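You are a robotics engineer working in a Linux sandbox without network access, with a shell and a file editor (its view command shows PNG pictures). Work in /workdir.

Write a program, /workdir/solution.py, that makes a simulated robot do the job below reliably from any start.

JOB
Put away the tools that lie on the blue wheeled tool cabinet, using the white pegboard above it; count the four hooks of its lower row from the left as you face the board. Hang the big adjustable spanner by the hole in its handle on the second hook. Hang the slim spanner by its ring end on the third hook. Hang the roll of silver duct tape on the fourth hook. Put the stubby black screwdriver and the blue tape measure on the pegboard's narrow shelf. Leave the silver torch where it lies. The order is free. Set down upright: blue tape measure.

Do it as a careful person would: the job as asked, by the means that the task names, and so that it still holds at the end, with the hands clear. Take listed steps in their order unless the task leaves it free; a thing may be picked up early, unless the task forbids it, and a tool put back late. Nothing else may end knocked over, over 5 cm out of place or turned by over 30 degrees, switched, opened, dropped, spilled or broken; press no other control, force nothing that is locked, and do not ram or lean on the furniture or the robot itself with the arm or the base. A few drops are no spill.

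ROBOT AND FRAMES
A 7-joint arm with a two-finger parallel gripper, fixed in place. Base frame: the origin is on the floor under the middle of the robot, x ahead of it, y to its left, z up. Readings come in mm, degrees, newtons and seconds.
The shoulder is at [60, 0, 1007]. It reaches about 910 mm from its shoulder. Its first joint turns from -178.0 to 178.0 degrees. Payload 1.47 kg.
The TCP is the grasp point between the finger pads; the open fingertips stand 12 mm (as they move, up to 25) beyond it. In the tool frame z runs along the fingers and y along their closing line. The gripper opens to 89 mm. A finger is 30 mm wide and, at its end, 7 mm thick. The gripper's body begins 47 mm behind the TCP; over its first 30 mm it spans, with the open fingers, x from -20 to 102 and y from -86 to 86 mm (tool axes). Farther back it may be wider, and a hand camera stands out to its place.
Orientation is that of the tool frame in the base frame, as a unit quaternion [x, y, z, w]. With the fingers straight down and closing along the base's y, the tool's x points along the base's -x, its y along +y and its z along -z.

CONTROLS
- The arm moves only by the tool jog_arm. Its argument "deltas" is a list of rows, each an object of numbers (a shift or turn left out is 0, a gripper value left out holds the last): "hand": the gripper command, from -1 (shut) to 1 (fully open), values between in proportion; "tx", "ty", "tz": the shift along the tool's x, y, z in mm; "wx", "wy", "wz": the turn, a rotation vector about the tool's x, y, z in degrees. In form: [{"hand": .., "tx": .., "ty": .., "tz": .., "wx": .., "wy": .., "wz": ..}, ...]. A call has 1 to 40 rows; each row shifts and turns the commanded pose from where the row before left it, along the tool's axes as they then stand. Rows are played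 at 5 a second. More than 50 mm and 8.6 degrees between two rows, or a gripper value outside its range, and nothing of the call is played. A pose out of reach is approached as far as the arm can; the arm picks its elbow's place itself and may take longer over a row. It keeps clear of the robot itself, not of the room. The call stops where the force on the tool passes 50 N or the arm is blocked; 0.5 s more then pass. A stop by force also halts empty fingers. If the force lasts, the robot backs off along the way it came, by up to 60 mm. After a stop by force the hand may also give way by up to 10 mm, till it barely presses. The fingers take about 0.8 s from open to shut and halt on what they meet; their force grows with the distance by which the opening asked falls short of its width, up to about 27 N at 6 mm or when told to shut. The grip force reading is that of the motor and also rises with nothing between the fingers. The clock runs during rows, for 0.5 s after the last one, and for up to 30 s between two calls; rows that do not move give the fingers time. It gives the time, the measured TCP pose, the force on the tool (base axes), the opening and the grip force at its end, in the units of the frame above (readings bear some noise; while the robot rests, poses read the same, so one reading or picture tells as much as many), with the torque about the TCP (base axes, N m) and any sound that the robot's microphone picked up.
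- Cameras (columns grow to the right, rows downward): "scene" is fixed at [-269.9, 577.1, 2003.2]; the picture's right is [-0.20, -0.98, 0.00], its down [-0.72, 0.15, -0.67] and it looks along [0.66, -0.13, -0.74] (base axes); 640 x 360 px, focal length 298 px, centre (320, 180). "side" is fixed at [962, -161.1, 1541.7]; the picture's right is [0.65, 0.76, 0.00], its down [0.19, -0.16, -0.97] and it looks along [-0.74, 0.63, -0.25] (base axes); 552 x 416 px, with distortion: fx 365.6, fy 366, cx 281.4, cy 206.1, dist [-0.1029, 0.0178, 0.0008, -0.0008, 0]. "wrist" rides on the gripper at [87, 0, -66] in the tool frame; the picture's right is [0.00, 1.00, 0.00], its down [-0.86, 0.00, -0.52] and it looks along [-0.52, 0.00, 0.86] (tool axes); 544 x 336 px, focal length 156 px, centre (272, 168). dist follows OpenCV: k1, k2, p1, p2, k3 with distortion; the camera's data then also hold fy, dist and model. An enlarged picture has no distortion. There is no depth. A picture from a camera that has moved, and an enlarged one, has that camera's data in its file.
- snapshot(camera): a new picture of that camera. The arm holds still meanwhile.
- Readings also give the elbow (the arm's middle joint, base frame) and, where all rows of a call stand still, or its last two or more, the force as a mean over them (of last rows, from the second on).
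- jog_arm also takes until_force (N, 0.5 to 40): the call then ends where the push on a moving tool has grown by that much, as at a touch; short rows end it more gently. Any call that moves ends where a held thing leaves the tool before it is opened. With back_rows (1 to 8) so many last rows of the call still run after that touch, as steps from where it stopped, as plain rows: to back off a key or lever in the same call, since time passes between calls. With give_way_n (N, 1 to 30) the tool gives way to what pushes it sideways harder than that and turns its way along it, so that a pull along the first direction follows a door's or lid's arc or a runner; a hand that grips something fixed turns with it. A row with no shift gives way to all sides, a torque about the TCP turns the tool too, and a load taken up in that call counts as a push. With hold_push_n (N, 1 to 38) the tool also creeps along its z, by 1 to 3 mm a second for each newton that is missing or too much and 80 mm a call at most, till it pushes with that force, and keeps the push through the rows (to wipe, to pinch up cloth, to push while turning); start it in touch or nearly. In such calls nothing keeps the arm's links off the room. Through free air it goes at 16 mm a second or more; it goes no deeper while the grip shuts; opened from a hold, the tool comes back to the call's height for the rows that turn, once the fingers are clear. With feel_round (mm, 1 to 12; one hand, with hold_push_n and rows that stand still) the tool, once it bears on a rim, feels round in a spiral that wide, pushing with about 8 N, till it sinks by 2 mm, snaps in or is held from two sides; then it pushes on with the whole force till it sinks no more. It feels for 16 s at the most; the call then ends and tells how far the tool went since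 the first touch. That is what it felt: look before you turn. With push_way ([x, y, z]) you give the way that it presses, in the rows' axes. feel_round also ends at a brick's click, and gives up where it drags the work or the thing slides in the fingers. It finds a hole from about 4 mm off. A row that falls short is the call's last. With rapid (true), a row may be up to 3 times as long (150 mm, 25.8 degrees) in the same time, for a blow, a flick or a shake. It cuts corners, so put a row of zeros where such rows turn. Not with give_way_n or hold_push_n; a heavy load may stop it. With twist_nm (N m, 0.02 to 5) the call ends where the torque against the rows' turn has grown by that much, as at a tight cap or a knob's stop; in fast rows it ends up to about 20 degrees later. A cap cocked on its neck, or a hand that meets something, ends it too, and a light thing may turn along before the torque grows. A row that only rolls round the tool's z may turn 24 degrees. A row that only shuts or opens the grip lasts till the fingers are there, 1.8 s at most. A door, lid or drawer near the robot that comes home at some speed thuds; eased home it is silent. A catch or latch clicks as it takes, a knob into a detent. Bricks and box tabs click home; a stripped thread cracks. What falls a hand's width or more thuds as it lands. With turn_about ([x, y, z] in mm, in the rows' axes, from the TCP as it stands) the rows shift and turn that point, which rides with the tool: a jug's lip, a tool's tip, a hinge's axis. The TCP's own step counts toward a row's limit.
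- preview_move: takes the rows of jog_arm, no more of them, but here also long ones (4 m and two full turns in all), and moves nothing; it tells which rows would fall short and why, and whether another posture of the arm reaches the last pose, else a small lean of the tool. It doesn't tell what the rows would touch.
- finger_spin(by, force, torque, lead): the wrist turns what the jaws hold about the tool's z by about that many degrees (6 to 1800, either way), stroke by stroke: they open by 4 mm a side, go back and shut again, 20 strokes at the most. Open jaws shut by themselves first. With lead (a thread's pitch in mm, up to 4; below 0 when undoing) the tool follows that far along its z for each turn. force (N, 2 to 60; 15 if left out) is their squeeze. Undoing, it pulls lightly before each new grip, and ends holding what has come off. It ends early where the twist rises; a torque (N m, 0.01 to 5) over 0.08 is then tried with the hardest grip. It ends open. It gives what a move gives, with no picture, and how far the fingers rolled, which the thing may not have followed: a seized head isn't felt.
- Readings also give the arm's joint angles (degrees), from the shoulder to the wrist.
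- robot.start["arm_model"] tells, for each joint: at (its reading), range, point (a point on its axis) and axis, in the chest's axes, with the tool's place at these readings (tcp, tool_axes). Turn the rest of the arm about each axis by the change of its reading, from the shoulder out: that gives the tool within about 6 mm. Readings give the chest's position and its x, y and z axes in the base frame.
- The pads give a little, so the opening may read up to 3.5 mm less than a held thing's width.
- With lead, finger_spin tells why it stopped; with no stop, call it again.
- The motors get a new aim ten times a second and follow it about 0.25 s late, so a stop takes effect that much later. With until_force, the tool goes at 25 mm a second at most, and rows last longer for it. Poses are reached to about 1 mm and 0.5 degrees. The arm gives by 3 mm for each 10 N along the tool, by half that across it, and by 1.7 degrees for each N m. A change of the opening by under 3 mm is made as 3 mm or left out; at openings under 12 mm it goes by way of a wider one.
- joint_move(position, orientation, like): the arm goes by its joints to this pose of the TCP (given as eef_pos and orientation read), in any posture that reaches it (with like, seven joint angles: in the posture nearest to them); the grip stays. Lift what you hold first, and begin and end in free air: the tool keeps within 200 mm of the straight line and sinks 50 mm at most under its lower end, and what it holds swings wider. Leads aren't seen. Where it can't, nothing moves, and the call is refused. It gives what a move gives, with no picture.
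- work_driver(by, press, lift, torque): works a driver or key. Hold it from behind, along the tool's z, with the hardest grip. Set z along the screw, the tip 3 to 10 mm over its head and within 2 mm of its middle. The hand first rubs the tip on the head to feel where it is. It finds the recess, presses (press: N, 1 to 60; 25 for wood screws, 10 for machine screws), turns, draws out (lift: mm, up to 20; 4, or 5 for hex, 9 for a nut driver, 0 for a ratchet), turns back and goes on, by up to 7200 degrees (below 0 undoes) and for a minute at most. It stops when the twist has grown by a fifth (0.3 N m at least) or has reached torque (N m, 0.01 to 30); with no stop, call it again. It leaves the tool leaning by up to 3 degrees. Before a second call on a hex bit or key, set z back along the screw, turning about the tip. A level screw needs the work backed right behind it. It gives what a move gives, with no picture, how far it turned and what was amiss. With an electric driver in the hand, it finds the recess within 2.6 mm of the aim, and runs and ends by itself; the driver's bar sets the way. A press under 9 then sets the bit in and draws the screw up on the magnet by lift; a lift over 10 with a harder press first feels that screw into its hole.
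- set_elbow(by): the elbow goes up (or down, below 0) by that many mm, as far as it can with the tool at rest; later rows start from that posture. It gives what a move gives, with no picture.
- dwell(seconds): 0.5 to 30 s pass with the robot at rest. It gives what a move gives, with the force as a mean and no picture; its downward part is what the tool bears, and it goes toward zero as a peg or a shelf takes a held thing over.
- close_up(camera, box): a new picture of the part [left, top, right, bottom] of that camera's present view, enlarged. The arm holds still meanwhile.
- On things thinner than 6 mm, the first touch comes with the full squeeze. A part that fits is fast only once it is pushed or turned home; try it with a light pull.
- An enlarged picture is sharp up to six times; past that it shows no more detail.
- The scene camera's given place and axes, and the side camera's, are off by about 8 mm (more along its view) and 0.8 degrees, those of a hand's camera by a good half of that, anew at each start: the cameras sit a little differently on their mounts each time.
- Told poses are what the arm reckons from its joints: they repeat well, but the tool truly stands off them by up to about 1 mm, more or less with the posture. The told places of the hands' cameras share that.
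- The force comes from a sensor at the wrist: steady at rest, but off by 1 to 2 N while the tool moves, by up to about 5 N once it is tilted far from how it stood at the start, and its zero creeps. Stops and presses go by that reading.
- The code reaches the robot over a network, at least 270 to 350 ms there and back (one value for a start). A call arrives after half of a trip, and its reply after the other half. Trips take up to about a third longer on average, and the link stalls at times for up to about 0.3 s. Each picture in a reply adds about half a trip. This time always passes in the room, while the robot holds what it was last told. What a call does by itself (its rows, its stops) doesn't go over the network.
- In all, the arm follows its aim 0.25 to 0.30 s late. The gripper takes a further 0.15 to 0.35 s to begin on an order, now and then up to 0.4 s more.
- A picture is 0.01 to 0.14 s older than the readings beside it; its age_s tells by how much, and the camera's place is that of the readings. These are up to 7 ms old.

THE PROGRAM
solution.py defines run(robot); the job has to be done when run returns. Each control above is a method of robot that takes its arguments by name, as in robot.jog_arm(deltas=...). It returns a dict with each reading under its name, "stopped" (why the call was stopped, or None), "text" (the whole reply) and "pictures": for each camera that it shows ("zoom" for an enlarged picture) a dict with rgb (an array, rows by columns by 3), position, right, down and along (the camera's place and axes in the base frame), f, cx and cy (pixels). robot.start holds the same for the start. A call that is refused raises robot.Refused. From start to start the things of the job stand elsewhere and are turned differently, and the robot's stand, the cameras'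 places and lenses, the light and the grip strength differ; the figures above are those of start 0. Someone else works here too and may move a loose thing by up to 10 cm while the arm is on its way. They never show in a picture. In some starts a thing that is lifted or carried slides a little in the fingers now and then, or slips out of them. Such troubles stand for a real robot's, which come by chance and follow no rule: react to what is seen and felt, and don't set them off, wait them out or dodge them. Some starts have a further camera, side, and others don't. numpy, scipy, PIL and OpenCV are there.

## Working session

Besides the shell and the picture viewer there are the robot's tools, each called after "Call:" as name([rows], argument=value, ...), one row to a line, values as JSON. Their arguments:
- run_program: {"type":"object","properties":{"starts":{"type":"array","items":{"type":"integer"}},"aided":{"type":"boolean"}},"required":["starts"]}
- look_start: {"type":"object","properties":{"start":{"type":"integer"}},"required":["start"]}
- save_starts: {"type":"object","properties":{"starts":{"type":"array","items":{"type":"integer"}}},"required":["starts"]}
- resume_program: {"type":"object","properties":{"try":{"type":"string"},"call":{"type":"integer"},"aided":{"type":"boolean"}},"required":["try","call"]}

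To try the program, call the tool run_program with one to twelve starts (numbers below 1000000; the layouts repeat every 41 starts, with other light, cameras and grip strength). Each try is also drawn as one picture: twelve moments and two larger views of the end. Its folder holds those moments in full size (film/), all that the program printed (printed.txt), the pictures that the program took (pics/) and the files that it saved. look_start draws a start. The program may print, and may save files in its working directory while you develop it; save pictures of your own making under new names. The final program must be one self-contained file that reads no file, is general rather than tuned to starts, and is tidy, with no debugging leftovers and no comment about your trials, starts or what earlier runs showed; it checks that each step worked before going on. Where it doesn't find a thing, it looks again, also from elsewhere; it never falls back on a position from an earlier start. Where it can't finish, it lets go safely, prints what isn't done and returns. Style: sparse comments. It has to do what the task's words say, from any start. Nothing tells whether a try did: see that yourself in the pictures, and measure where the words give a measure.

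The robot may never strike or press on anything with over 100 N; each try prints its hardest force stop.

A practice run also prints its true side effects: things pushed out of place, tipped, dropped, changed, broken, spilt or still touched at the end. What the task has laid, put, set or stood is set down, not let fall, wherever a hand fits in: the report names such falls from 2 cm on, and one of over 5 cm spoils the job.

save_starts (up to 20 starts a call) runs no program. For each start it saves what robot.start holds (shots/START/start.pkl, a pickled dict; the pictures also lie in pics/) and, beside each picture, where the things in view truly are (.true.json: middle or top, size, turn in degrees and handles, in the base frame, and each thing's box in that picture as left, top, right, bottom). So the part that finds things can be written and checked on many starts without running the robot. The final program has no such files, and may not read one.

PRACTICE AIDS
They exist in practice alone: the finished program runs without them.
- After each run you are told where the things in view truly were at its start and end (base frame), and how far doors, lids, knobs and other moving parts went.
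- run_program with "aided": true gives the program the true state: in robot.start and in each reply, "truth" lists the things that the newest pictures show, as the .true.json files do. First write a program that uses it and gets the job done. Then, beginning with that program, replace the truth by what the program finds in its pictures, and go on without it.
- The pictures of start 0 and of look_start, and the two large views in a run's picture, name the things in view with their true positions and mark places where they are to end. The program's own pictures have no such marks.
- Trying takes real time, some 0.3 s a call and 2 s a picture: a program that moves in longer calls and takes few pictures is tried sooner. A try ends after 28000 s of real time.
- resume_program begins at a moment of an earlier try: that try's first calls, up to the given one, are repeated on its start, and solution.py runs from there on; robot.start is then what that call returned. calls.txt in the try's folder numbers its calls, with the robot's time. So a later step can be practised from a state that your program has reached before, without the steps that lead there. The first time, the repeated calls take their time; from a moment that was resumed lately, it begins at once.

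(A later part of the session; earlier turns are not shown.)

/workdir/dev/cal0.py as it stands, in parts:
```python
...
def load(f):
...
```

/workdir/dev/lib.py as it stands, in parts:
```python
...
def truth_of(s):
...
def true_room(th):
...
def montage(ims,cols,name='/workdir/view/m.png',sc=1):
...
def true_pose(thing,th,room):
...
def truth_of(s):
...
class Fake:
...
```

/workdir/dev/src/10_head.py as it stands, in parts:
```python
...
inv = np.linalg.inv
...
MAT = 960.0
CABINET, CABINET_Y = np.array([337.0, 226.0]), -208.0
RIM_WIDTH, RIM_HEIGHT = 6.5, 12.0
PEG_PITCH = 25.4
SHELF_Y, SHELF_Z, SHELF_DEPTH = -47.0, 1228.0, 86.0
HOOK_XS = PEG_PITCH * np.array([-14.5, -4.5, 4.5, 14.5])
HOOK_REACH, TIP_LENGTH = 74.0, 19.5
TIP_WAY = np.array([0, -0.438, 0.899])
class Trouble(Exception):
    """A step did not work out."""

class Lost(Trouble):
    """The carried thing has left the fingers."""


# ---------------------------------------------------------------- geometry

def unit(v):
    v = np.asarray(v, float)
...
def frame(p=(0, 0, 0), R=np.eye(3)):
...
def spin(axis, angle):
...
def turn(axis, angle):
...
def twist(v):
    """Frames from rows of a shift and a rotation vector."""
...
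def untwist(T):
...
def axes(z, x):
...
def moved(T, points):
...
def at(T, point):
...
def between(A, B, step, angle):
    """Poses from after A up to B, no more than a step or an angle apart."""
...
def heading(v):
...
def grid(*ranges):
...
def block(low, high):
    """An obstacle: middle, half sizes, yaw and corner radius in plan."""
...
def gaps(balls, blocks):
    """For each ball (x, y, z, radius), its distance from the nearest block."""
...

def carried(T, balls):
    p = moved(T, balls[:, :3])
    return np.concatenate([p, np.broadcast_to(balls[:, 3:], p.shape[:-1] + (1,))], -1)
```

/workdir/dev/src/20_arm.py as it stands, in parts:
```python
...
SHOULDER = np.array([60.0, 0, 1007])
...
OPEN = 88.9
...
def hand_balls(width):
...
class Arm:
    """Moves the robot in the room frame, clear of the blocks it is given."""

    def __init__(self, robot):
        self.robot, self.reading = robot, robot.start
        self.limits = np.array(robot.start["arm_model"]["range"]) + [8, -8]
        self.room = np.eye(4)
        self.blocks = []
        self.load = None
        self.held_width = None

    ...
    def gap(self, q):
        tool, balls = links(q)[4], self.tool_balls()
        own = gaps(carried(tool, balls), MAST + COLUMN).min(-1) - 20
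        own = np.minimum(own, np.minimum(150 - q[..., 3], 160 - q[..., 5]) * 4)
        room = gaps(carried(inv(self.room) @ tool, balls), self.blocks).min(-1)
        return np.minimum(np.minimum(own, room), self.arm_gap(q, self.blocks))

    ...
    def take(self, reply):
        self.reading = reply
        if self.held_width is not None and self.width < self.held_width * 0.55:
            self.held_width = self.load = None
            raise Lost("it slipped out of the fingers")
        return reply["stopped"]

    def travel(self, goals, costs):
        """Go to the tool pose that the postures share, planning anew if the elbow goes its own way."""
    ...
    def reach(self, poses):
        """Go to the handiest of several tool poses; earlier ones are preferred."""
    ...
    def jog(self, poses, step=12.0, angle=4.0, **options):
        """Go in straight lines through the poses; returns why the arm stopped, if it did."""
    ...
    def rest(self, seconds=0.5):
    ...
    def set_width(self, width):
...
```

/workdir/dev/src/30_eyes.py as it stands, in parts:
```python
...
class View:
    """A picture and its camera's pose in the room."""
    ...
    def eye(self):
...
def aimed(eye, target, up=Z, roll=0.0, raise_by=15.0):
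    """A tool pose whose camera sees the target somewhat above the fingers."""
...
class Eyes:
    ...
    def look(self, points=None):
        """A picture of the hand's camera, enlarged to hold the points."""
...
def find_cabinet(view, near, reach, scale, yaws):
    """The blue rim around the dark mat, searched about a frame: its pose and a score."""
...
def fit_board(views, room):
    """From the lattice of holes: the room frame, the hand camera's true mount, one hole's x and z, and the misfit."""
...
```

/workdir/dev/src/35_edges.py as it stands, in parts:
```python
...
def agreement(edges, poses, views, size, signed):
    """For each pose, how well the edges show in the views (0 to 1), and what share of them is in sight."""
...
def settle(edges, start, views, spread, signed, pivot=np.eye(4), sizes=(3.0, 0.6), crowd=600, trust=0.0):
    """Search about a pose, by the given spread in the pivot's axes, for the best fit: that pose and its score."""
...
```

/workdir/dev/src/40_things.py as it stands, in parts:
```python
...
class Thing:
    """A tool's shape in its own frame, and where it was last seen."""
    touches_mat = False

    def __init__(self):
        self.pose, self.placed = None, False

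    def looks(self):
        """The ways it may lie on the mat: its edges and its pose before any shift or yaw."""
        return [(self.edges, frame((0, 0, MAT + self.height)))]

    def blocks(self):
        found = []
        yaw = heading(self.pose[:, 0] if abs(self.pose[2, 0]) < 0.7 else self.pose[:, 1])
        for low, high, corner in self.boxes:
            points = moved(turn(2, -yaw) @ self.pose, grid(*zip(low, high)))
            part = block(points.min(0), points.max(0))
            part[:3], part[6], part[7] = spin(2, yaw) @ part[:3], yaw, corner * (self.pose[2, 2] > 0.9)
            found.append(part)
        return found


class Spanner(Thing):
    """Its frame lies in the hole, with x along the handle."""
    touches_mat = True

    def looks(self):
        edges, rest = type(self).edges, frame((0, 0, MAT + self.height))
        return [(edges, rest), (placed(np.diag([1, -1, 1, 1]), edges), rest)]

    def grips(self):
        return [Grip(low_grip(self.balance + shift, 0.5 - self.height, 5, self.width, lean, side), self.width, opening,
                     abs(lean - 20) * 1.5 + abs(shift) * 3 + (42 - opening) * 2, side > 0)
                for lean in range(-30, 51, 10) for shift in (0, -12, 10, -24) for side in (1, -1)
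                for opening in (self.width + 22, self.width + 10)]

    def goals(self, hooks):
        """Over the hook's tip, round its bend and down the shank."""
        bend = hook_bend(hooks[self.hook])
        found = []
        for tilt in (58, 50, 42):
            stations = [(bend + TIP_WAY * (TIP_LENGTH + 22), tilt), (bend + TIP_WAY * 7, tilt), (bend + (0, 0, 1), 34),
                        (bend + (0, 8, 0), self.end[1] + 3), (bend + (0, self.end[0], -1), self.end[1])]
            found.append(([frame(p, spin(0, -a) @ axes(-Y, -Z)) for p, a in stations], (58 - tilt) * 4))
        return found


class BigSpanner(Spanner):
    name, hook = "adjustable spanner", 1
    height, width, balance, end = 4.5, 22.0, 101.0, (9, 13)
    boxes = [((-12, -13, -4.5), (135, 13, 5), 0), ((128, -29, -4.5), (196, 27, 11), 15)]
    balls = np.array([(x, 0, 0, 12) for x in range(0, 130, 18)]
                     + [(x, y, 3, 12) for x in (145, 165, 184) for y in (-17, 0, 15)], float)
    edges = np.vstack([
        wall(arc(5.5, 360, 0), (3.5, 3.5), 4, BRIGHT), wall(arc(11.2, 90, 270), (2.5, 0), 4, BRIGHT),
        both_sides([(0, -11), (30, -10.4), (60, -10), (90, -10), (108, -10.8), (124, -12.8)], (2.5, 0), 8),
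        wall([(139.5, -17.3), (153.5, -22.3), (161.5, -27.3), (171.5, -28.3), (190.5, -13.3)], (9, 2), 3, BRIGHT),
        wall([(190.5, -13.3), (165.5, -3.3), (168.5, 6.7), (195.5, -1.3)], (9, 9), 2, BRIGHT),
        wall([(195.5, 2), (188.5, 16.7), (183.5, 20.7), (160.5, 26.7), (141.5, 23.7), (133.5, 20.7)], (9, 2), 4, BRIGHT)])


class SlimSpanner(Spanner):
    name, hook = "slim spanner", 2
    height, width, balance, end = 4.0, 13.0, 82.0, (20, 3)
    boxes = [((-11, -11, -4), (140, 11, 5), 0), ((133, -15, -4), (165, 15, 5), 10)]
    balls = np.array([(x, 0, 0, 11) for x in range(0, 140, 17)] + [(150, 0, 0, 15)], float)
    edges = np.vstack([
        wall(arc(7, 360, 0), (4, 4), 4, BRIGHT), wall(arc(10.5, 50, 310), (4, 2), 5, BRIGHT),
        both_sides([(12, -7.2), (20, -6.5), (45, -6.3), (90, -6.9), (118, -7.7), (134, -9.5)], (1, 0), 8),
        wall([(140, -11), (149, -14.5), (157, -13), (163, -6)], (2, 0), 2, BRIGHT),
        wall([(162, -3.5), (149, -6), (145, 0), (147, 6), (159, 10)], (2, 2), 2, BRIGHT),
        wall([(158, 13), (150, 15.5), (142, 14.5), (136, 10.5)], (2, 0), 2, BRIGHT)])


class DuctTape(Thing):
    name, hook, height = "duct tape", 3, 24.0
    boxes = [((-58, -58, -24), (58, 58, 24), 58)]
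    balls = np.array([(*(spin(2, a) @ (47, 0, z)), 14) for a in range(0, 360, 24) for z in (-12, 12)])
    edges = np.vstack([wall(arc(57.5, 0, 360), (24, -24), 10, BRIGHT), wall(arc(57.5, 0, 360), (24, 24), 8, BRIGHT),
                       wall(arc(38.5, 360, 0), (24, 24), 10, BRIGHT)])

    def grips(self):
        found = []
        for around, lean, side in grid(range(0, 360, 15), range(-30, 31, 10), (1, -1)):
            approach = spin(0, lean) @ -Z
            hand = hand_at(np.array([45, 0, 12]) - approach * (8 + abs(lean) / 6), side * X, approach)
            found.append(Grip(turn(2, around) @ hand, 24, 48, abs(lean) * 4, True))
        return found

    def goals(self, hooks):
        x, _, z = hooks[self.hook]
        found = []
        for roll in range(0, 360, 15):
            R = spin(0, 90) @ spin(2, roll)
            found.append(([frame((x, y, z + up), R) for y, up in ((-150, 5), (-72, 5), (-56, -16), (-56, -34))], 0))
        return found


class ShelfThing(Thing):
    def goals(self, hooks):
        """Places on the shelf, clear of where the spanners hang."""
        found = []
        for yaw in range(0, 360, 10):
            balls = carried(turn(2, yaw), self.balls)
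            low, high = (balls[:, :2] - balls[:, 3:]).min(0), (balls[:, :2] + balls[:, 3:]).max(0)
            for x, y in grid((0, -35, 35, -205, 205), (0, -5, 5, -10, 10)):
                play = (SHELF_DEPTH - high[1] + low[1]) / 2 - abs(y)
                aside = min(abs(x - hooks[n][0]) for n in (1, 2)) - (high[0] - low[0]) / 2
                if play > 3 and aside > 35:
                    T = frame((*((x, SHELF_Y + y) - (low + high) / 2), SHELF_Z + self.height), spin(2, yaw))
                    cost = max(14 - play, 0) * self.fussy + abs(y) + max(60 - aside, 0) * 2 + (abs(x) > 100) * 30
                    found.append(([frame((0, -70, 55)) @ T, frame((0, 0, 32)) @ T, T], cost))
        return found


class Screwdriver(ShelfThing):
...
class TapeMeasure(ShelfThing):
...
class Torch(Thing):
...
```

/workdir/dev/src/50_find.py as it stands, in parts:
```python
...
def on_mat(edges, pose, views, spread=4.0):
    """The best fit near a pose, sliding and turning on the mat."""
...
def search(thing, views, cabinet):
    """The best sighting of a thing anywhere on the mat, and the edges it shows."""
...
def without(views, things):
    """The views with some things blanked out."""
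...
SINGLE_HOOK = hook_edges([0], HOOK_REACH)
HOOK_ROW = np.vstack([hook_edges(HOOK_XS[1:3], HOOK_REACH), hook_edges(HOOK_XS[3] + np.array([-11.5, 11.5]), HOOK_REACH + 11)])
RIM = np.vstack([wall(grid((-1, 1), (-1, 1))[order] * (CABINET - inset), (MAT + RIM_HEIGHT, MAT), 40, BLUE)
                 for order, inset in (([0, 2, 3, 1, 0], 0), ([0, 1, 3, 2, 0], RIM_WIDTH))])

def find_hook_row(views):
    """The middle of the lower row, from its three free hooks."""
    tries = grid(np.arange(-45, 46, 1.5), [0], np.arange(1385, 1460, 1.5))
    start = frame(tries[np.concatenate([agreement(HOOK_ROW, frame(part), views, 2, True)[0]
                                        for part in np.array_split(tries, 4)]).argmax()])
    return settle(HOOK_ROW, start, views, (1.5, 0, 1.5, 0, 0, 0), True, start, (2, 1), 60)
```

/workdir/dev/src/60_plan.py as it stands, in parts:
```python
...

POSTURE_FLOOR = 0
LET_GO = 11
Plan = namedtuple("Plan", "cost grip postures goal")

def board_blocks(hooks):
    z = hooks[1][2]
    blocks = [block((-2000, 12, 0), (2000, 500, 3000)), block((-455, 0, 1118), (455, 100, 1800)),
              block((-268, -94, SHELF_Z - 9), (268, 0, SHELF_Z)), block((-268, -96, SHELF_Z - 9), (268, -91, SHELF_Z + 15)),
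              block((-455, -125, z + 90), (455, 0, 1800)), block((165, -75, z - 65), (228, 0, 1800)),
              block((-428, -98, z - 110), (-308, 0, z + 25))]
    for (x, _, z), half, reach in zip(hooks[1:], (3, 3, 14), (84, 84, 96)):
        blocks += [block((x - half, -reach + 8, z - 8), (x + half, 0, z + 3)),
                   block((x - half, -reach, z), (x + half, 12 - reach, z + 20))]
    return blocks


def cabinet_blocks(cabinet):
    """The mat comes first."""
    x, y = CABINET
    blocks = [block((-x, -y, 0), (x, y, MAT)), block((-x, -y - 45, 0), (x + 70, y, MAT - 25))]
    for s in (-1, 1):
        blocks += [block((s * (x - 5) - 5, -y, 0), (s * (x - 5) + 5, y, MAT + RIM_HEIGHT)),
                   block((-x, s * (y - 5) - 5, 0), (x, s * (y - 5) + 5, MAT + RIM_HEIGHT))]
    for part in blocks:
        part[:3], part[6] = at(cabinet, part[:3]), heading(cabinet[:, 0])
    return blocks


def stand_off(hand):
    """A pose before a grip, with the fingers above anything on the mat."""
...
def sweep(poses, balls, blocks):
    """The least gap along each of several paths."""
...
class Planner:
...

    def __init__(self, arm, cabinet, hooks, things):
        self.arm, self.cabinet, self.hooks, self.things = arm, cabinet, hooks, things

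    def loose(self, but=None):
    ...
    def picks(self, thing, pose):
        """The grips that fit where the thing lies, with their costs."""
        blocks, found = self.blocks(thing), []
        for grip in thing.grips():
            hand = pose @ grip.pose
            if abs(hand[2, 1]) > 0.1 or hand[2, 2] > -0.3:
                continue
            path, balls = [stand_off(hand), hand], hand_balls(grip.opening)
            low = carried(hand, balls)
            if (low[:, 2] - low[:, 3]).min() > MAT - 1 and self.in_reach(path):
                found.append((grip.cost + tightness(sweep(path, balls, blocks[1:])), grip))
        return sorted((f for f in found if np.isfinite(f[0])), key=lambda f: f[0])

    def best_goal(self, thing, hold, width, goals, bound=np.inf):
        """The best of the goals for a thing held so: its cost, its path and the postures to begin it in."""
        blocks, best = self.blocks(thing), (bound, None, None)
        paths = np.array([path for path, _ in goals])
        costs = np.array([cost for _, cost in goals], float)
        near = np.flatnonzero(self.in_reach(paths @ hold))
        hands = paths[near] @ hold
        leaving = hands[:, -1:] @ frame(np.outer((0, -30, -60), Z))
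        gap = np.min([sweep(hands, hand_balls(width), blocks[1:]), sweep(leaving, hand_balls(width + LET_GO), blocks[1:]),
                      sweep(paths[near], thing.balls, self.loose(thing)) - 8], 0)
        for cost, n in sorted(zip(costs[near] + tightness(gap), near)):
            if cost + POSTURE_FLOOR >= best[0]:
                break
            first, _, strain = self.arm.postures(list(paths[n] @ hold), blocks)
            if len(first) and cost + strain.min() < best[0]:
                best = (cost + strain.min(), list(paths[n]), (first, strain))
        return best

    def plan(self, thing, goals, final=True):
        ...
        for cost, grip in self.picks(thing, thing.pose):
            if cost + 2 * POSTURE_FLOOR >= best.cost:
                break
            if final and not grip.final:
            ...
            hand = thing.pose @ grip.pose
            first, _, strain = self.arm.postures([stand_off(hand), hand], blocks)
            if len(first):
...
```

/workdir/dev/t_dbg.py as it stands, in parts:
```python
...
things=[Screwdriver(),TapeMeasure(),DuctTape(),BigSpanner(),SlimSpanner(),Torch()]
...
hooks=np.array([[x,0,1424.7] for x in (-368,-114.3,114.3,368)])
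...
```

```bash
cd /workdir/dev && python3 - <<'E'
def sub(p,a,b,n=1):
    s=open(p).read();assert a in s,(p,a);open(p,'w').write(s.replace(a,b))
sub('src/10_head.py','HOOK_REACH, TIP_LENGTH = 74.0, 19.5','HOOK_REACH, HOOK_RISE, TIP_LENGTH = 74.0, 9.8, 19.5')
sub('src/10_head.py','''class Lost(Trouble):
    """The carried thing has left the fingers."""
''','''class Lost(Trouble):
    """The carried thing has left the fingers."""


class Moved(Trouble):
    """The things on the mat are not where they were seen."""
''')
sub('src/10_head.py','''def carried(T, balls):''','''def padded(points, margin):
    return (np.asarray(points)[:, None] + grid(*[(-margin, margin)] * 3)).reshape(-1, 3)


def carried(T, balls):''')
sub('src/20_arm.py','''        room = gaps(carried(inv(self.room) @ tool, balls), self.blocks).min(-1)
''','''        tool = inv(self.room) @ tool
        room = gaps(carried(tool, balls), self.blocks).min(-1)
        if self.load is not None:
            room = np.minimum(room, np.minimum(500 - np.abs(tool[..., 0, 3]), 490 + tool[..., 1, 3]))
''')
sub('src/20_arm.py','''        if self.held_width is not None and self.width < self.held_width * 0.55:
''','''        if self.load is not None and (self.width < self.held_width * 0.55 or "left the tool" in (reply["stopped"] or "")):
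''')
sub('src/40_things.py','''    touches_mat = False

    def __init__(self):
        self.pose, self.placed = None, False
''','''
    def __init__(self):
        self.pose, self.placed, self.tries = None, False, 0

    @property
    def telltale(self):
        """The part to look at while it is held."""
        return self.balls[:, :3]

    @property
    def middle(self):
        return self.edges[:, :3].mean(0)
''')
sub('src/40_things.py','''    touches_mat = True
''','''    telltale = np.array([(-8, 0, 0), (55, 0, 0)])
''')
sub('src/40_things.py','''            found.append(([frame(p, spin(0, -a) @ axes(-Y, -Z)) for p, a in stations], (58 - tilt) * 4))
''','''            path = [frame(p, spin(0, -a) @ axes(-Y, -Z)) for p, a in stations]
            found.append(([path[0] @ frame((28, 0, 0))] + path, (58 - tilt) * 4))
''')
sub('src/40_things.py','''"""Over the hook's tip, round its bend and down the shank."""''','''"""In sight of the hook's tip, over it, round the bend and down the shank."""''')
sub('src/40_things.py','height, width, balance, end = 4.5, 22.0, 101.0, (9, 13)','height, width, balance, play, end = 4.5, 22.0, 101.0, 3.2, (9, 13)')
sub('src/40_things.py','height, width, balance, end = 4.0, 13.0, 82.0, (20, 3)','height, width, balance, play, end = 4.0, 13.0, 82.0, 4.7, (20, 3)')
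s=open('src/50_find.py').read()
i=s.index('def find_hook_row')
s=s[:i]+'''def find_hook_row(views, hole):
    """The middle of the lower row, from its three free hooks and the lattice they sit in; also a score."""
    x, z = hole + (PEG_PITCH / 2, HOOK_RISE)
    cells = grid(range(-3, 4), [0], range(-4, 5)) + np.round(np.array([-x, 0, SHELF_Z + 190 - z]) / PEG_PITCH)
    tries = cells * PEG_PITCH + (x, 0, z)
    score = agreement(HOOK_ROW, frame(tries), views, 2, True)[0]
    return tries[score.argmax()], score.max()


'''
open('src/50_find.py','w').write(s)
sub('src/60_plan.py','''POSTURE_FLOOR = 0
LET_GO = 11
''','''LET_GO = 13
LIFT = frame((0, 0, 88))
''')
sub('src/60_plan.py','cost + POSTURE_FLOOR >=','cost >=')
sub('src/60_plan.py','cost + 2 * POSTURE_FLOOR >=','cost >=')
sub('src/60_plan.py','block((-2000, 12, 0)','block((-2000, 18, 0)')
sub('src/60_plan.py','''        blocks += [block((s * (x - 5) - 5, -y, 0), (s * (x - 5) + 5, y, MAT + RIM_HEIGHT)),
                   block((-x, s * (y - 5) - 5, 0), (x, s * (y - 5) + 5, MAT + RIM_HEIGHT))]
''','''        blocks += [block((s * (x - 4) - 4, -y, 0), (s * (x - 4) + 4, y, MAT + RIM_HEIGHT)),
                   block((-x, s * (y - 4) - 4, 0), (x, s * (y - 4) + 4, MAT + RIM_HEIGHT))]
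''')
sub('src/60_plan.py','''    def __init__(self, arm, cabinet, hooks, things):
        self.arm, self.cabinet, self.hooks, self.things = arm, cabinet, hooks, things
''','''    def __init__(self, robot):
        self.arm = Arm(robot)
        self.cabinet = frame((0, CABINET_Y, 0))
        self.hooks = np.outer(HOOK_XS, X) + (SHELF_Z + 190) * Z
        self.things = [BigSpanner(), SlimSpanner(), DuctTape(), Torch(), TapeMeasure(), Screwdriver()]
''')
sub('src/60_plan.py','path, balls = [stand_off(hand), hand], hand_balls(grip.opening)','path, balls = [stand_off(hand), hand, LIFT @ hand], hand_balls(grip.opening)')
sub('src/60_plan.py','self.arm.postures([stand_off(hand), hand], blocks)','self.arm.postures([stand_off(hand), hand, LIFT @ hand], blocks)')
sub('src/60_plan.py','hand_balls(width + LET_GO)','hand_balls(min(width + LET_GO, OPEN))')
sub('src/60_plan.py','''    def best_goal(self''','''    def mat_goals(self, thing):
        """Free places on the mat, at best with the thing pointing at the robot."""
        me, found = at(inv(self.arm.room), SHOULDER)[:2], []
        middle = (thing.balls[:, :3].min(0) + thing.balls[:, :3].max(0)) / 2 * (1, 1, 0)
        for x, y, off in grid(range(-240, 241, 60), range(-150, 91, 40), range(-160, 181, 20)):
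            spot = at(self.cabinet, (x, y, MAT + thing.height))
            T = frame(spot, spin(2, heading(me - spot[:2]) + off)) @ frame(-middle)
            if (np.abs(moved(inv(self.cabinet) @ T, thing.balls[:, :3])[:, :2]) < CABINET - 50).all():
                found.append(([LIFT @ T, frame((0, 0, 30)) @ T, T], 2 * abs(off) + 0.3 * abs(x) + 0.6 * abs(y + 30)))
        return found

    def best_goal(self''')
E
cat > src/65_scout.py <<'E'
# ---------------------------------------------------------------- looking round

class Scout(Planner):
    """Finds the furniture and the things with the hand's camera."""

    def __init__(self, robot):
        super().__init__(robot)
        self.eyes = Eyes(self.arm)

    @property
    def on_the_mat(self):
        return [thing for thing in self.things if not thing.placed]

    def keep_clear(self, of_board=0):
        self.arm.blocks = self.blocks() + [block((-350, -445, 0), (350, 0, MAT + 68)), block((-900, -of_board, 0), (900, 50, 2000))]

    def find_bearings(self):
        arm, robot = self.arm, self.arm.robot
        for attempt in range(3):
            picture = robot.snapshot(camera="scene")["pictures"]["scene"]
            cabinet, score = find_cabinet(View(picture), np.eye(4), 1300, 5.0, range(0, 180, 4))
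            if score > 0.5:
                break
            arm.shift((0, 0, 80), until_force=10)
        else:
            raise Trouble("the cabinet was not found")
        if cabinet[:3, 1] @ cabinet[:3, 3] < 0:
            cabinet = cabinet @ turn(2, 180)
        arm.room = cabinet @ inv(self.cabinet)
        self.keep_clear(180)
        arm.reach([aimed((x, y, 1400), at(self.cabinet, MAT * Z), roll=roll)
                   for roll in (0, 180) for y in (-470, -400) for x in (0, 100, -100)])
        cabinet, score = find_cabinet(self.eyes.look(), self.cabinet, 440, 2.5, (-3, 0, 3))
        if score > 0.5:
            arm.room = arm.room @ cabinet @ inv(self.cabinet)
        for aside in (0, 35, -35):
            if self.find_board(at(inv(arm.room), SHOULDER)[0] * 0.4 + aside):
                return
        raise Trouble("the pegboard's hooks were not found")

    def find_board(self, x):
        """Five views of the holes fix the board and the camera's mount."""
        arm, views = self.arm, []
        self.keep_clear(130)
        for across, rise, roll in ((0, 0, 0), (-90, 0, -55), (110, 0, 0), (0, 40, 55), (-110, -30, 0)):
            arm.reach([aimed((x + across, y, z + rise), (x - across * 0.4, 0, 1420 - rise), roll=roll * k, raise_by=25)
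                       for k in (1, 0.7, 0.3) for y, z in ((-270, 1440), (-300, 1410), (-340, 1380))])
            views.append(self.eyes.look())
        room, mount, hole, misfit = fit_board(views, arm.room)
        if misfit > 0.9:
            return False
        for view in views:
            view.pose = inv(room) @ view.told @ mount
        middle, score = find_hook_row(views, hole)
        if score < 0.2:
            return False
        arm.room, self.eyes.mount = room @ frame(middle * X), mount
        self.hooks[:, 2] = middle[2]
        return True

    def mat_views(self, side, nearer):
        """Enlarged views of the whole mat from over one half of it."""
        eyes = [(side * x, y + nearer, z) for x, y, z in ((150, -360, 1370), (120, -400, 1350), (80, -320, 1370), (150, -300, 1370))]
        self.keep_clear()
        self.arm.reach([aimed(eye, (side * 160, -200, MAT), up=Y, roll=roll) for roll in (0, -side * 40, side * 40) for eye in eyes])
        parts = (((-30, 337), (-440, -200)), ((-30, 337), (-240, 15)), ((-337, 30), (-440, 15)))
        return [self.eyes.look(grid(side * np.array(xs), ys, (MAT, MAT + 40))) for xs, ys in parts]

    def survey(self):
        """Find what lies on the mat, looking again from elsewhere while something is missing."""
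        first = 1 if self.arm.pose[0, 3] > 0 else -1
        for nearer in (0, 90):
            views = self.mat_views(first, nearer) + self.mat_views(-first, nearer)
            rim = settle(RIM, self.cabinet, views, (5, 4, 0, 0, 0, 0.5), True, self.cabinet, (5, 1.5), 150)
            if rim.score > 0.5:
                self.cabinet = rim.pose
            found = []
            for thing in self.on_the_mat:
                seen = on_mat(thing.edges, thing.pose, views) if thing.pose is not None else None
                thing.pose = seen.pose if seen and seen.score > 0.6 else None
                found += [thing] * (thing.pose is not None)
            for thing in [t for t in self.on_the_mat if t.pose is None]:
                seen, edges = search(thing, without(views, found), self.cabinet)
                if seen.score > 0.48:
                    thing.pose, thing.edges = seen.pose, edges
                    found.append(thing)
            if len(found) == len(self.on_the_mat):
                return

    def others(self, thing):
        return [t for t in self.on_the_mat if t is not thing and t.pose is not None]

    def sight(self, thing, view, spread=3.0):
        return on_mat(thing.edges, thing.pose, without([view], self.others(thing)), spread)

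    def close_look(self, thing):
        return self.eyes.look(padded(moved(thing.pose, thing.balls[:, :3]), 24))

    def confirm(self, thing):
        """Make sure that a thing still lies where it was seen."""
        seen = self.sight(thing, self.close_look(thing))
        if seen.score < 0.42:
            raise Moved("it is not where it was seen")
        thing.pose = seen.pose

    def confirm_neighbours(self, thing):
        view = self.eyes.look()
        for other in self.others(thing):
            if np.linalg.norm(at(other.pose, other.middle) - at(thing.pose, thing.middle)) < 280:
                seen = self.sight(other, view)
                if seen.sight > 0.5 and seen.score < 0.3:
                    raise Moved(f"the {other.name} is not where it was seen")

    def is_in_place(self, thing):
        """Whether it shows where it was let go."""
        seen = settle(thing.edges, thing.pose, [self.close_look(thing)], thing.leeway, False, thing.pose, trust=0.005)
        if seen.score > 0.4:
            thing.pose = seen.pose
        return seen.score > 0.4

    def inspect(self, thing):
        """Look from the front, and if need be from both sides, whether it is in its place."""
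        spot = at(thing.pose, thing.middle)
        for aside in (0, 90, -90):
            self.keep_clear()
            self.arm.reach([aimed((spot[0] * k + aside, y, spot[2] + rise), spot, raise_by=22)
                            for k in (1, 0.8, 0.6) for y, rise in ((-260, 70), (-310, 40), (-330, 130))])
            if self.is_in_place(thing):
                return True
        return False


E
cat > src/70_job.py <<'E'
# ---------------------------------------------------------------- the job

MOST_TRIES = 8


class Job(Scout):
    def __init__(self, robot):
        super().__init__(robot)
        self.tools = [t for kind in (ShelfThing, DuctTape, Spanner) for t in self.things if isinstance(t, kind)]
        self.hold = None
        self.way_out = []

    def hands(self, path):
        return [T @ self.hold for T in path]

    def held_pose(self):
        return self.arm.pose @ inv(self.hold)

    def set_hold(self, thing, pose):
        self.hold = inv(pose) @ self.arm.pose
        self.arm.load, self.arm.held_width = carried(inv(self.hold), thing.balls), self.arm.width

    def back_out(self):
        way, self.way_out = self.way_out, []
        if way:
            self.arm.jog(way, step=5, until_force=20)

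    def pick(self, thing, plan):
        arm, grip = self.arm, plan.grip
        self.keep_clear()
        arm.set_width(grip.opening)
        arm.travel(*plan.postures)
        self.confirm(thing)
        if thing.tries % 2:
            self.confirm_neighbours(thing)
        hand = thing.pose @ grip.pose
        if sweep([stand_off(hand), hand], hand_balls(grip.opening), self.blocks(thing)[1:]) < 0:
            raise Trouble("there is no room for the fingers")
        self.way_out = [stand_off(hand)]
        if arm.jog([stand_off(hand), hand], until_force=6):
            raise Moved("the hand met something on its way down")
        self.confirm(thing)
        off = untwist(inv(thing.pose @ grip.pose) @ arm.pose)
        if np.linalg.norm(off[:3]) > 6:
            raise Trouble("the fingers are off their mark")
        arm.set_width(0)
        if abs(arm.width - grip.width) > 6:
            arm.set_width(grip.opening)
            raise Moved("the fingers did not close on it as they should")
        thing.pose = arm.pose @ inv(grip.pose @ twist(off * (1, 0, 1, 0, 1, 0)))
        seen = self.sight(thing, self.eyes.look(padded(moved(thing.pose, thing.telltale), 24)), 1.5)
        self.set_hold(thing, seen.pose if seen.score > 0.5 else thing.pose)
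        thing.pose, self.way_out = None, [LIFT @ arm.pose]
        arm.jog([frame((0, 0, 15)) @ arm.pose, LIFT @ arm.pose])
        self.way_out = []

    def has_slid(self, thing, view, signed=False):
        """Whether the thing sits otherwise in the fingers than thought; the hold is set right."""
        pose, tool = self.held_pose(), self.arm.pose
        same = settle(thing.edges, pose, [view], (0.6, 0.5, 0.6, 0.3, 0.4, 0.3), signed, tool, (1.5, 0.6), 100, 0.01)
        slid = settle(thing.edges, pose, [view], (7, 0.7, 7, 1, 9, 1), signed, tool, crowd=1500, trust=0.005)
        has = slid.score > same.score + 0.08
        self.set_hold(thing, (slid if has else same).pose)
        return has

    def present(self, thing, goals, planned=None):
        """Bring the held thing to where a goal's path begins; gives that path and a view of the thing there."""
        arm = self.arm
        for _ in range(4):
            path = planned and self.best_goal(thing, self.hold, arm.width, [(planned, 0)], 300)
            _, planned, postures = path if path and path[1] else self.best_goal(thing, self.hold, arm.width, goals)
            if planned is None:
                raise Trouble("it cannot go there as it is held")
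            self.keep_clear()
            arm.travel(*postures)
            points = moved(self.held_pose(), thing.telltale)
            view = self.eyes.look(padded(np.vstack([points, planned[1][:3, 3]]) if isinstance(thing, Spanner) else points, 26))
            if not self.has_slid(thing, view):
                return planned, view
        raise Trouble("it keeps sliding in the fingers")

    def lower(self, depth):
        """Go down gently till the held thing bears on something."""
        if not self.arm.shift((0, 0, -depth), step=1, until_force=3):
            raise Trouble("nothing takes its weight")

    def let_go(self, thing, placed):
        arm = self.arm
        thing.pose, thing.placed, arm.load = self.held_pose(), placed, None
        arm.set_width(arm.width + LET_GO)
        self.way_out = [arm.pose @ frame((0, 0, -70)) if placed else stand_off(arm.pose)]
        self.back_out()

    def set_down(self, thing, goals, planned=None, placed=True):
        path, _ = self.present(thing, goals, planned)
        hands = self.hands(path)
        self.way_out = hands[:1]
        for hand in hands[1:-1] + [frame((0, 0, 10)) @ hands[-1]]:
            if self.arm.jog([hand], until_force=5) and (placed or self.held_pose()[2, 3] > path[-1][2, 3] + 25):
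                raise Trouble("it met something on the way to its place")
            self.way_out.insert(0, hand)
        self.lower(24)
        self.let_go(thing, placed)

    def thread(self, thing, planned):
        """Lower a spanner's hole over the hook's tip; gives the rest of its path."""
        arm, hook = self.arm, self.hooks[thing.hook]
        path, view = self.present(thing, thing.goals(self.hooks), planned)
        thing.pose = self.held_pose()
        seen = settle(SINGLE_HOOK, frame(hook), without([view], [thing]), (1, 0, 1, 0, 0, 0), True, sizes=(1.5, 0.6), crowd=100, trust=0.01)
        thing.pose = None
        shift = frame(seen.pose[:3, 3] - hook if seen.score > 0.25 else 0 * X)
        path = [shift @ T for T in path]
        start, over, through = self.hands(path[:3])
        self.way_out = [start]
        if arm.jog([over], until_force=4) or arm.jog([over]):
            raise Trouble("it met the hook too soon")
        self.way_out.insert(0, over)
        if arm.jog([through], step=2, until_force=3):
            raise Trouble("the hook's tip missed the hole")
        self.way_out.insert(0, through)
        if not arm.shift(path[2][:3, 0] * (thing.play + 4), step=1, until_force=2.5):
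            raise Trouble("the hook does not hold it")
        arm.jog([through])
        return path[2:]

    def ease_along(self, path):
        """Follow a path on the hook, giving way where it binds."""
        arm, relief = self.arm, np.zeros(3)
        free = arm.rest()
        for T in [T for a, b in zip(path, path[1:]) for T in between(a, b, 4, 9)]:
            for _ in range(4):
                stop = arm.jog([frame(relief) @ T @ self.hold], step=2, angle=2.5, until_force=6)
                push = arm.force - free
                if np.linalg.norm(push) > 3:
                    relief += unit(push) * min(0.12 * np.linalg.norm(push), 1)
                if not stop:
                    break
            else:
                raise Trouble("it binds on the hook")
            self.way_out.insert(0, arm.pose)

    def hang(self, thing, planned):
        self.ease_along(self.thread(thing, planned))
        self.lower(thing.play + 6)
        self.let_go(thing, True)

    def deliver(self, thing, planned):
        if isinstance(thing, Spanner):
            self.has_slid(thing, self.eyes.look(padded(moved(self.held_pose(), thing.telltale), 26)), True)
        for attempt in range(3):
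            try:
                if isinstance(thing, Spanner):
                    return self.hang(thing, planned)
                return self.set_down(thing, thing.goals(self.hooks), planned)
            except Lost:
                raise
            except Trouble as trouble:
                print(f"{thing.name}: {trouble}")
                self.back_out()
        raise Trouble("it goes back on the mat for a new grip")

    def choose(self):
        """The next tool with its plan, and whether that plan only lays it in a handier way."""
        todo = [t for t in self.tools if not t.placed and t.pose is not None and t.tries < MOST_TRIES]
        plans = []
        for thing in todo:
            plans.append((thing, self.plan(thing, thing.goals(self.hooks))))
            if plans[-1][1].cost < 260:
                return plans[-1] + (False,)
        thing, plan = min(plans, key=lambda p: p[1].cost, default=(None, None))
        if thing and plan.cost < 400:
            return thing, plan, False
        for other in sorted(todo, key=lambda t: t.tries):
            turning = self.plan(other, self.mat_goals(other), False)
            if turning.grip and (other.tries < 3 or not plan.grip):
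                return other, turning, True
        return (thing, plan, False) if plan and plan.grip else (None, None, False)

    def put_away(self, thing, plan, turning):
        thing.tries += 1
        self.pick(thing, plan)
        if turning:
            return self.set_down(thing, self.mat_goals(thing), plan.goal, False)
        self.deliver(thing, plan.goal)
        if not self.is_in_place(thing) and not self.inspect(thing):
            thing.placed = False
            raise Moved("it did not stay in its place")

    def recover(self, thing, trouble):
        """Get back to an empty hand in free air, and find the things anew if they may have moved."""
        arm = self.arm
        try:
            if arm.load is not None:
                self.back_out()
                self.set_down(thing, self.mat_goals(thing), placed=False)
        except Lost:
            pass
        if thing.pose is None:
            arm.set_width(OPEN / 2)
        self.back_out()
        if thing.pose is None or isinstance(trouble, Moved):
            self.survey()

    def work(self):
        self.find_bearings()
        self.survey()
        while True:
            thing, plan, turning = self.choose()
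            if thing is None:
                return
            try:
                self.put_away(thing, plan, turning)
            except Trouble as trouble:
                print(f"{thing.name}: {trouble}")
                self.recover(thing, trouble)


def run(robot):
    job = Job(robot)
    try:
        job.work()
        for thing in job.tools:
            if thing.placed:
                thing.placed = job.inspect(thing)
    except (Trouble, robot.Refused) as trouble:
        print(f"Stopped: {trouble}")
    left = [thing.name for thing in job.tools if not thing.placed]
    print("Not done: " + ", ".join(left) if left else "All five tools are put away.")
E
python3 - <<'E'
def sub(p,a,b,n=1):
    s=open(p).read();assert a in s,(p,a);open(p,'w').write(s.replace(a,b))
p='/workdir/dev/src/40_things.py'
sub(p,"    telltale = np.array([(-8, 0, 0), (55, 0, 0)])\n","    telltale = np.array([(-8, 0, 0), (55, 0, 0)])\n    leeway = (1.5, 1.5, 4, 4, 3, 2)\n")
sub(p,'''    name, hook, height = "duct tape", 3, 24.0
''','''    name, hook, height = "duct tape", 3, 24.0
    leeway = (3, 3, 4, 4, 4, 0)
''')
sub(p,'''class ShelfThing(Thing):
''','''class ShelfThing(Thing):
    leeway = (5, 5, 2, 1, 3, 8)

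''')
E
cat > t_plan.py <<'E'
exec(open('/workdir/dev/lib.py').read())
for s in map(int,sys.argv[1:]):
    th=truth_of(s);J=Job(Fake(s));J.arm.room=true_room(th);J.hooks[:,2]=1422
    for t in J.things: t.pose=true_pose(t,th,J.arm.room)
    line=f'{s:2d} me {at(inv(J.arm.room),SHOULDER)[:2].round()} unknown {[t.name[:4] for t in J.things if t.pose is None]}';t0=time.time()
    while True:
        t,p,turning=J.choose()
        if t is None: break
        t.tries+=1;t.pose=p.goal[-1];t.placed=not turning
        line+=f' | {"TURN " if turning else ""}{t.name[:4]} {p.cost:.0f}'
    print(line,'LEFT',[t.name[:4] for t in J.tools if not t.placed and t.pose is not None],f'{time.time()-t0:.0f}s',flush=True)
E
export OMP_NUM_THREADS=1 OPENBLAS_NUM_THREADS=1; (timeout 560 python3 t_plan.py $(seq 0 2 38) > /tmp/pa.txt 2>&1 &) ; timeout 560 python3 t_plan.py $(seq 1 2 39) > /tmp/pb.txt 2>&1; sleep 5; cat /tmp/pa.txt /tmp/pb.txt
```

```text
 0 me [ 192. -783.] unknown ['torc'] | duct 126 | adju 103 | tape 177 | slim 354 | TURN scre 47 | TURN scre 39 | TURN scre 39 | TURN scre 39 | TURN scre 39 | TURN scre 39 | TURN scre 39 | TURN scre 39 LEFT ['scre'] 42s
 2 me [  92. -733.] unknown ['torc'] | duct 135 | adju 39 | slim 149 | scre 302 LEFT ['tape'] 9s
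 4 me [ 107. -733.] unknown ['torc'] | tape 192 | duct 112 | adju 46 | slim 72 | TURN scre 28 | TURN scre 34 | TURN scre 34 | TURN scre 34 | TURN scre 34 | TURN scre 34 | TURN scre 34 | TURN scre 34 LEFT ['scre'] 45s
 6 me [  50. -816.] unknown ['torc'] | tape 213 | duct 190 | adju 77 | slim 221 | TURN scre 111 | TURN scre 40 | TURN scre 40 | TURN scre 40 | TURN scre 40 | TURN scre 40 | TURN scre 40 | TURN scre 40 LEFT ['scre'] 76s
 8 me [ 142. -783.] unknown ['torc'] | tape 181 | adju 231 | slim 92 | TURN scre 57 | TURN scre 36 | TURN scre 36 | TURN scre 36 | TURN scre 36 | TURN scre 36 | TURN scre 36 | TURN scre 36 LEFT ['scre', 'duct'] 54s
10 me [  50. -716.] unknown [] | duct 125 | adju 77 | slim 82 | tape 282 | TURN scre 51 | TURN scre 29 | TURN scre 29 | TURN scre 29 | TURN scre 29 | TURN scre 29 | TURN scre 29 | TURN scre 29 LEFT ['scre'] 76s
12 me [  50. -816.] unknown ['torc'] | tape 189 | duct 193 | adju 77 | slim 109 | TURN scre 70 | TURN scre 40 | TURN scre 40 | TURN scre 40 | TURN scre 40 | TURN scre 40 | TURN scre 40 | TURN scre 40 LEFT ['scre'] 56s
14 me [ 150. -816.] unknown ['torc'] | duct 188 | adju 87 | slim 100 | TURN tape 278 | tape 226 | TURN scre 195 | TURN scre 49 | TURN scre 49 | TURN scre 49 | TURN scre 49 | TURN scre 49 | TURN scre 49 | TURN scre 49 LEFT ['scre'] 47s
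16 me [ -42. -783.] unknown ['torc'] | duct 247 | adju 63 | tape 184 | slim 120 | TURN scre 98 | TURN scre 34 | TURN scre 34 | TURN scre 34 | TURN scre 34 | TURN scre 34 | TURN scre 34 | TURN scre 34 LEFT ['scre'] 65s
18 me [ 208. -733.] unknown ['torc'] | tape 167 | adju 81 | slim 62 | TURN scre 36 | TURN scre 34 | TURN scre 34 | TURN scre 34 | TURN scre 34 | TURN scre 34 | TURN scre 34 | TURN scre 34 LEFT ['scre', 'duct'] 64s
 1 me [ 192. -834.] unknown ['torc'] | duct 241 | adju 136 | TURN tape 479 | tape 249 | TURN scre 149 | TURN slim 214 | slim 115 | TURN scre 54 | TURN scre 54 | TURN scre 54 | TURN scre 54 | TURN scre 54 | TURN scre 54 | TURN scre 54 LEFT ['scre'] 44s
 3 me [ -92. -733.] unknown ['torc'] | adju 42 | slim 119 | duct 330 | TURN tape 333 | tape 159 | TURN scre 27 | TURN scre 32 | TURN scre 32 | TURN scre 32 | TURN scre 32 | TURN scre 32 | TURN scre 32 | TURN scre 32 LEFT ['scre'] 67s
 5 me [ -92. -733.] unknown ['torc'] | duct 216 | adju 46 | slim 179 | TURN tape 315 | tape 159 | TURN scre 33 | TURN scre 32 | TURN scre 32 | TURN scre 32 | TURN scre 32 | TURN scre 32 | TURN scre 32 | TURN scre 32 LEFT ['scre'] 92s
 7 me [ 150. -716.] unknown [] | tape 238 | duct 110 | adju 76 | slim 76 | TURN scre 68 | TURN scre 30 | TURN scre 30 | TURN scre 30 | TURN scre 30 | TURN scre 30 | TURN scre 30 | TURN scre 30 LEFT ['scre'] 98s
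 9 me [ 150. -716.] unknown [] | duct 252 | adju 55 | slim 78 | tape 216 | TURN scre 58 | TURN scre 29 | TURN scre 30 | TURN scre 30 | TURN scre 30 | TURN scre 30 | TURN scre 30 | TURN scre 30 LEFT ['scre'] 70s
11 me [   7. -733.] unknown ['torc'] | duct 122 | tape 151 | adju 44 | slim 87 | TURN scre 30 | TURN scre 32 | TURN scre 32 | TURN scre 32 | TURN scre 32 | TURN scre 32 | TURN scre 32 | TURN scre 32 LEFT ['scre'] 76s
13 me [ 293. -733.] unknown ['torc'] | tape 205 | duct 188 | adju 147 | slim 140 | TURN scre 55 | TURN scre 39 | TURN scre 39 | TURN scre 39 | TURN scre 39 | TURN scre 39 | TURN scre 39 | TURN scre 39 LEFT ['scre'] 57s
15 me [ 150. -766.] unknown ['torc'] | duct 166 | tape 197 | adju 76 | slim 77 | TURN scre 54 | TURN scre 34 | TURN scre 34 | TURN scre 34 | TURN scre 34 | TURN scre 34 | TURN scre 34 | TURN scre 34 LEFT ['scre'] 56s
```

```bash
cd /workdir/dev && pkill -f t_plan; cat > t_scr.py <<'E'
exec(open('/workdir/dev/lib.py').read())
for s in map(int,sys.argv[1:]):
    th=truth_of(s);J=Job(Fake(s));J.arm.room=true_room(th);J.hooks[:,2]=1422
    t=J.things[5];me=at(inv(J.arm.room),SHOULDER)[:2];print(s,me.round())
    goals=t.goals(J.hooks)
    for yaw in range(-90,270,45):
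        t.pose=frame((0,-230,MAT+t.height),spin(2,yaw));t0=time.time()
        p=J.plan(t,goals)
        if p.grip is None: print('  ',yaw,'none');continue
        H=t.pose@p.grip.pose;G=p.goal[-1];E=G@p.grip.pose
        gc=[c for g,c in goals if np.allclose(g[-1],G)][0]
        c,_,post=J.best_goal(t,p.grip.pose,p.grip.width,[(p.goal,0)])
        print('  ',yaw,f'cost {p.cost:.0f} = pick strain {p.postures[1].min():.0f} grip {p.grip.cost:.0f} goal {gc:.0f} strain {post[1].min():.0f} tight {c-post[1].min():.0f} | z_obj {p.grip.pose[:3,2]} at {G[:2,3].round()} yaw {heading(G[:,0]):.0f} z {E[:3,2]} x {E[:3,0]} {time.time()-t0:.1f}s')
E
export OMP_NUM_THREADS=1 OPENBLAS_NUM_THREADS=1; (python3 t_scr.py 4 > /tmp/pa.txt &) ; python3 t_scr.py 1; sleep 3; cat /tmp/pa.txt
```

```text
1 [ 192. -834.]
   -90 none
   -45 none
   0 none
   45 none
   90 none
   135 none
   180 none
   225 none
```

```bash
cd /workdir/dev && sleep 20; cat /tmp/pa.txt; git status 2>/dev/null | head -3; diff <(sed -n '/^class Planner/,$p' ../runs/013_start4/solution.py | head -70) <(sed -n '/^class Planner/,$p' src/60_plan.py)
```

```text
4 [ 107. -733.]
   -90 cost 290 = pick strain 73 grip 18 goal 56 strain 46 tight 86 | z_obj [-0.87  0.   -0.5 ] at [-17. -39.] yaw -40 z [-0.66  0.56 -0.5 ] x [-0.38  0.32  0.87] 1.0s
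   -45 cost 257 = pick strain 40 grip 18 goal 56 strain 46 tight 86 | z_obj [-0.87  0.   -0.5 ] at [-17. -39.] yaw -40 z [-0.66  0.56 -0.5 ] x [-0.38  0.32  0.87] 0.9s
   0 cost 228 = pick strain 11 grip 18 goal 56 strain 46 tight 86 | z_obj [-0.87  0.   -0.5 ] at [-17. -39.] yaw -40 z [-0.66  0.56 -0.5 ] x [-0.38  0.32  0.87] 1.1s
   45 cost 232 = pick strain 22 grip 18 goal 56 strain 17 tight 108 | z_obj [ 0.87  0.   -0.5 ] at [ 17. -55.] yaw 140 z [-0.66  0.56 -0.5 ] x [-0.38  0.32  0.87] 1.0s
   90 cost 269 = pick strain 34 grip 15 goal 49 strain 15 tight 145 | z_obj [ 0.77  0.   -0.64] at [ 13. -64.] yaw 130 z [-0.49  0.59 -0.64] x [-0.41  0.49  0.77] 1.0s
   135 cost 242 = pick strain 7 grip 15 goal 49 strain 15 tight 145 | z_obj [ 0.77  0.   -0.64] at [ 13. -64.] yaw 130 z [-0.49  0.59 -0.64] x [-0.41  0.49  0.77] 0.9s
   180 cost 221 = pick strain 11 grip 18 goal 56 strain 17 tight 108 | z_obj [ 0.87  0.   -0.5 ] at [ 17. -55.] yaw 140 z [-0.66  0.56 -0.5 ] x [-0.38  0.32  0.87] 1.1s
   225 cost 239 = pick strain 22 grip 18 goal 56 strain 46 tight 86 | z_obj [-0.87  0.   -0.5 ] at [-17. -39.] yaw -40 z [-0.66  0.56 -0.5 ] x [-0.38  0.32  0.87] 0.9s
4,5c4,8
<     def __init__(self, arm, cabinet, hooks, things):
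<         self.arm, self.cabinet, self.hooks, self.things = arm, cabinet, hooks, things
---
>     def __init__(self, robot):
>         self.arm = Arm(robot)
>         self.cabinet = frame((0, CABINET_Y, 0))
>         self.hooks = np.outer(HOOK_XS, X) + (SHELF_Z + 190) * Z
>         self.things = [BigSpanner(), SlimSpanner(), DuctTape(), Torch(), TapeMeasure(), Screwdriver()]
24c27
<             path, balls = [stand_off(hand), hand], hand_balls(grip.opening)
---
>             path, balls = [stand_off(hand), hand, LIFT @ hand], hand_balls(grip.opening)
29a33,43
>     def mat_goals(self, thing):
>         """Free places on the mat, at best with the thing pointing at the robot."""
>         me, found = at(inv(self.arm.room), SHOULDER)[:2], []
>         middle = (thing.balls[:, :3].min(0) + thing.balls[:, :3].max(0)) / 2 * (1, 1, 0)
>         for x, y, off in grid(range(-240, 241, 60), range(-150, 91, 40), range(-160, 181, 20)):
>             spot = at(self.cabinet, (x, y, MAT + thing.height))
>             T = frame(spot, spin(2, heading(me - spot[:2]) + off)) @ frame(-middle)
>             if (np.abs(moved(inv(self.cabinet) @ T, thing.balls[:, :3])[:, :2]) < CABINET - 50).all():
>                 found.append(([LIFT @ T, frame((0, 0, 30)) @ T, T], 2 * abs(off) + 0.3 * abs(x) + 0.6 * abs(y + 30)))
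>         return found
> 
38c52
<         gap = np.min([sweep(hands, hand_balls(width), blocks[1:]), sweep(leaving, hand_balls(width + LET_GO), blocks[1:]),
---
>         gap = np.min([sweep(hands, hand_balls(width), blocks[1:]), sweep(leaving, hand_balls(min(width + LET_GO, OPEN)), blocks[1:]),
41c55
<             if cost + POSTURE_FLOOR >= best[0]:
---
>             if cost >= best[0]:
51c65
<             if cost + 2 * POSTURE_FLOOR >= best.cost:
---
>             if cost >= best.cost:
56c70
<             first, _, strain = self.arm.postures([stand_off(hand), hand], blocks)
---
>             first, _, strain = self.arm.postures([stand_off(hand), hand, LIFT @ hand], blocks)
65,70d78
< import pickle
< TRUE={'adjustable spanner':('adjustable spanner',(-91.5,1.3)),'slim spanner':('spanner',(-77,-1)),'duct tape':('duct tape',(0,0)),'screwdriver':('stubby screwdriver',(-26,0)),'tape measure':('tape measure',(0,0)),'torch':('torch',(0,0))}
< def true_pose(thing,th,room):
<     nm,off=TRUE[thing.name]
<     t=[v for k,v in th.items() if k==nm or (nm=='torch' and nm in k)]
<     if not t: return None
```

```bash
cd /workdir/dev && python3 - <<'E'
exec(open('/workdir/dev/lib.py').read())
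th=truth_of(1)
for k,v in th.items(): print(k,{a:b for a,b in v.items() if a not in('box','name')})
me=np.array([at(inv(true_room(truth_of(s))),SHOULDER)[:2] for s in range(40)]);print(me.round().astype(int).tolist())
sh=pickle.load(open('../runs/013_start4/shots.pkl','rb'))
montage([sh[k]['rgb'] for k in (6,7,9,13,14,15,16,20,21,23,11,12)],4,sc=0.75)
E
```

```text
stubby screwdriver {'centre': [557.0, 547.0, 976.0], 'size': [95.0, 36.0, 33.0], 'yaw': -140.0, 'tilt': 0, 'foot_top_z': [960.0, 993.0], 'handles': [[577.0, 564.0, 976.0]]}
pegboard shelf {'top': [479.0, 691.0, 1228.0], 'size': [532.0, 90.0], 'yaw': -45.0}
tape measure {'centre': [497.0, 682.0, 993.0], 'size': [72.0, 32.0, 67.0], 'yaw': -17.0, 'tilt': 1, 'foot_top_z': [960.0, 1027.0]}
adjustable spanner {'centre': [354.0, 494.0, 968.0], 'size': [208.0, 56.0, 15.0], 'yaw': -135.0, 'tilt': 0, 'foot_top_z': [960.0, 975.0], 'handles': [[381.0, 520.0, 965.0]]}
bottom second pegboard hook {'top': [397.0, 771.0, 1423.0], 'size': [6.0, 38.0], 'yaw': -45.0}
spanner {'centre': [232.0, 556.0, 964.0], 'size': [174.0, 30.0, 9.0], 'yaw': 85.0, 'tilt': 1, 'foot_top_z': [958.0, 969.0], 'handles': [[233.0, 556.0, 964.0]]}
bottom third pegboard hook {'top': [559.0, 609.0, 1423.0], 'size': [6.0, 38.0], 'yaw': -45.0}
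duct tape {'centre': [118.0, 711.0, 984.0], 'size': [115.0, 115.0, 48.0], 'yaw': 132.0, 'tilt': 0, 'foot_top_z': [960.0, 1008.0]}
bottom right pegboard hook {'top': [734.0, 425.0, 1423.0], 'size': [6.0, 42.0], 'yaw': -45.0}
[[192, -783], [192, -834], [92, -733], [-92, -733], [107, -733], [-92, -733], [50, -816], [150, -716], [142, -783], [150, -716], [50, -716], [7, -733], [50, -816], [293, -733], [150, -816], [150, -766], [-42, -783], [142, -783], [208, -733], [107, -783], [42, -783], [208, -733], [-7, -733], [142, -783], [142, -783], [50, -816], [150, -816], [150, -716], [243, -783], [150, -816], [42, -783], [208, -733], [208, -733], [92, -733], [7, -733], [100, -716], [142, -783], [107, -733], [92, -733], [92, -733]]
```

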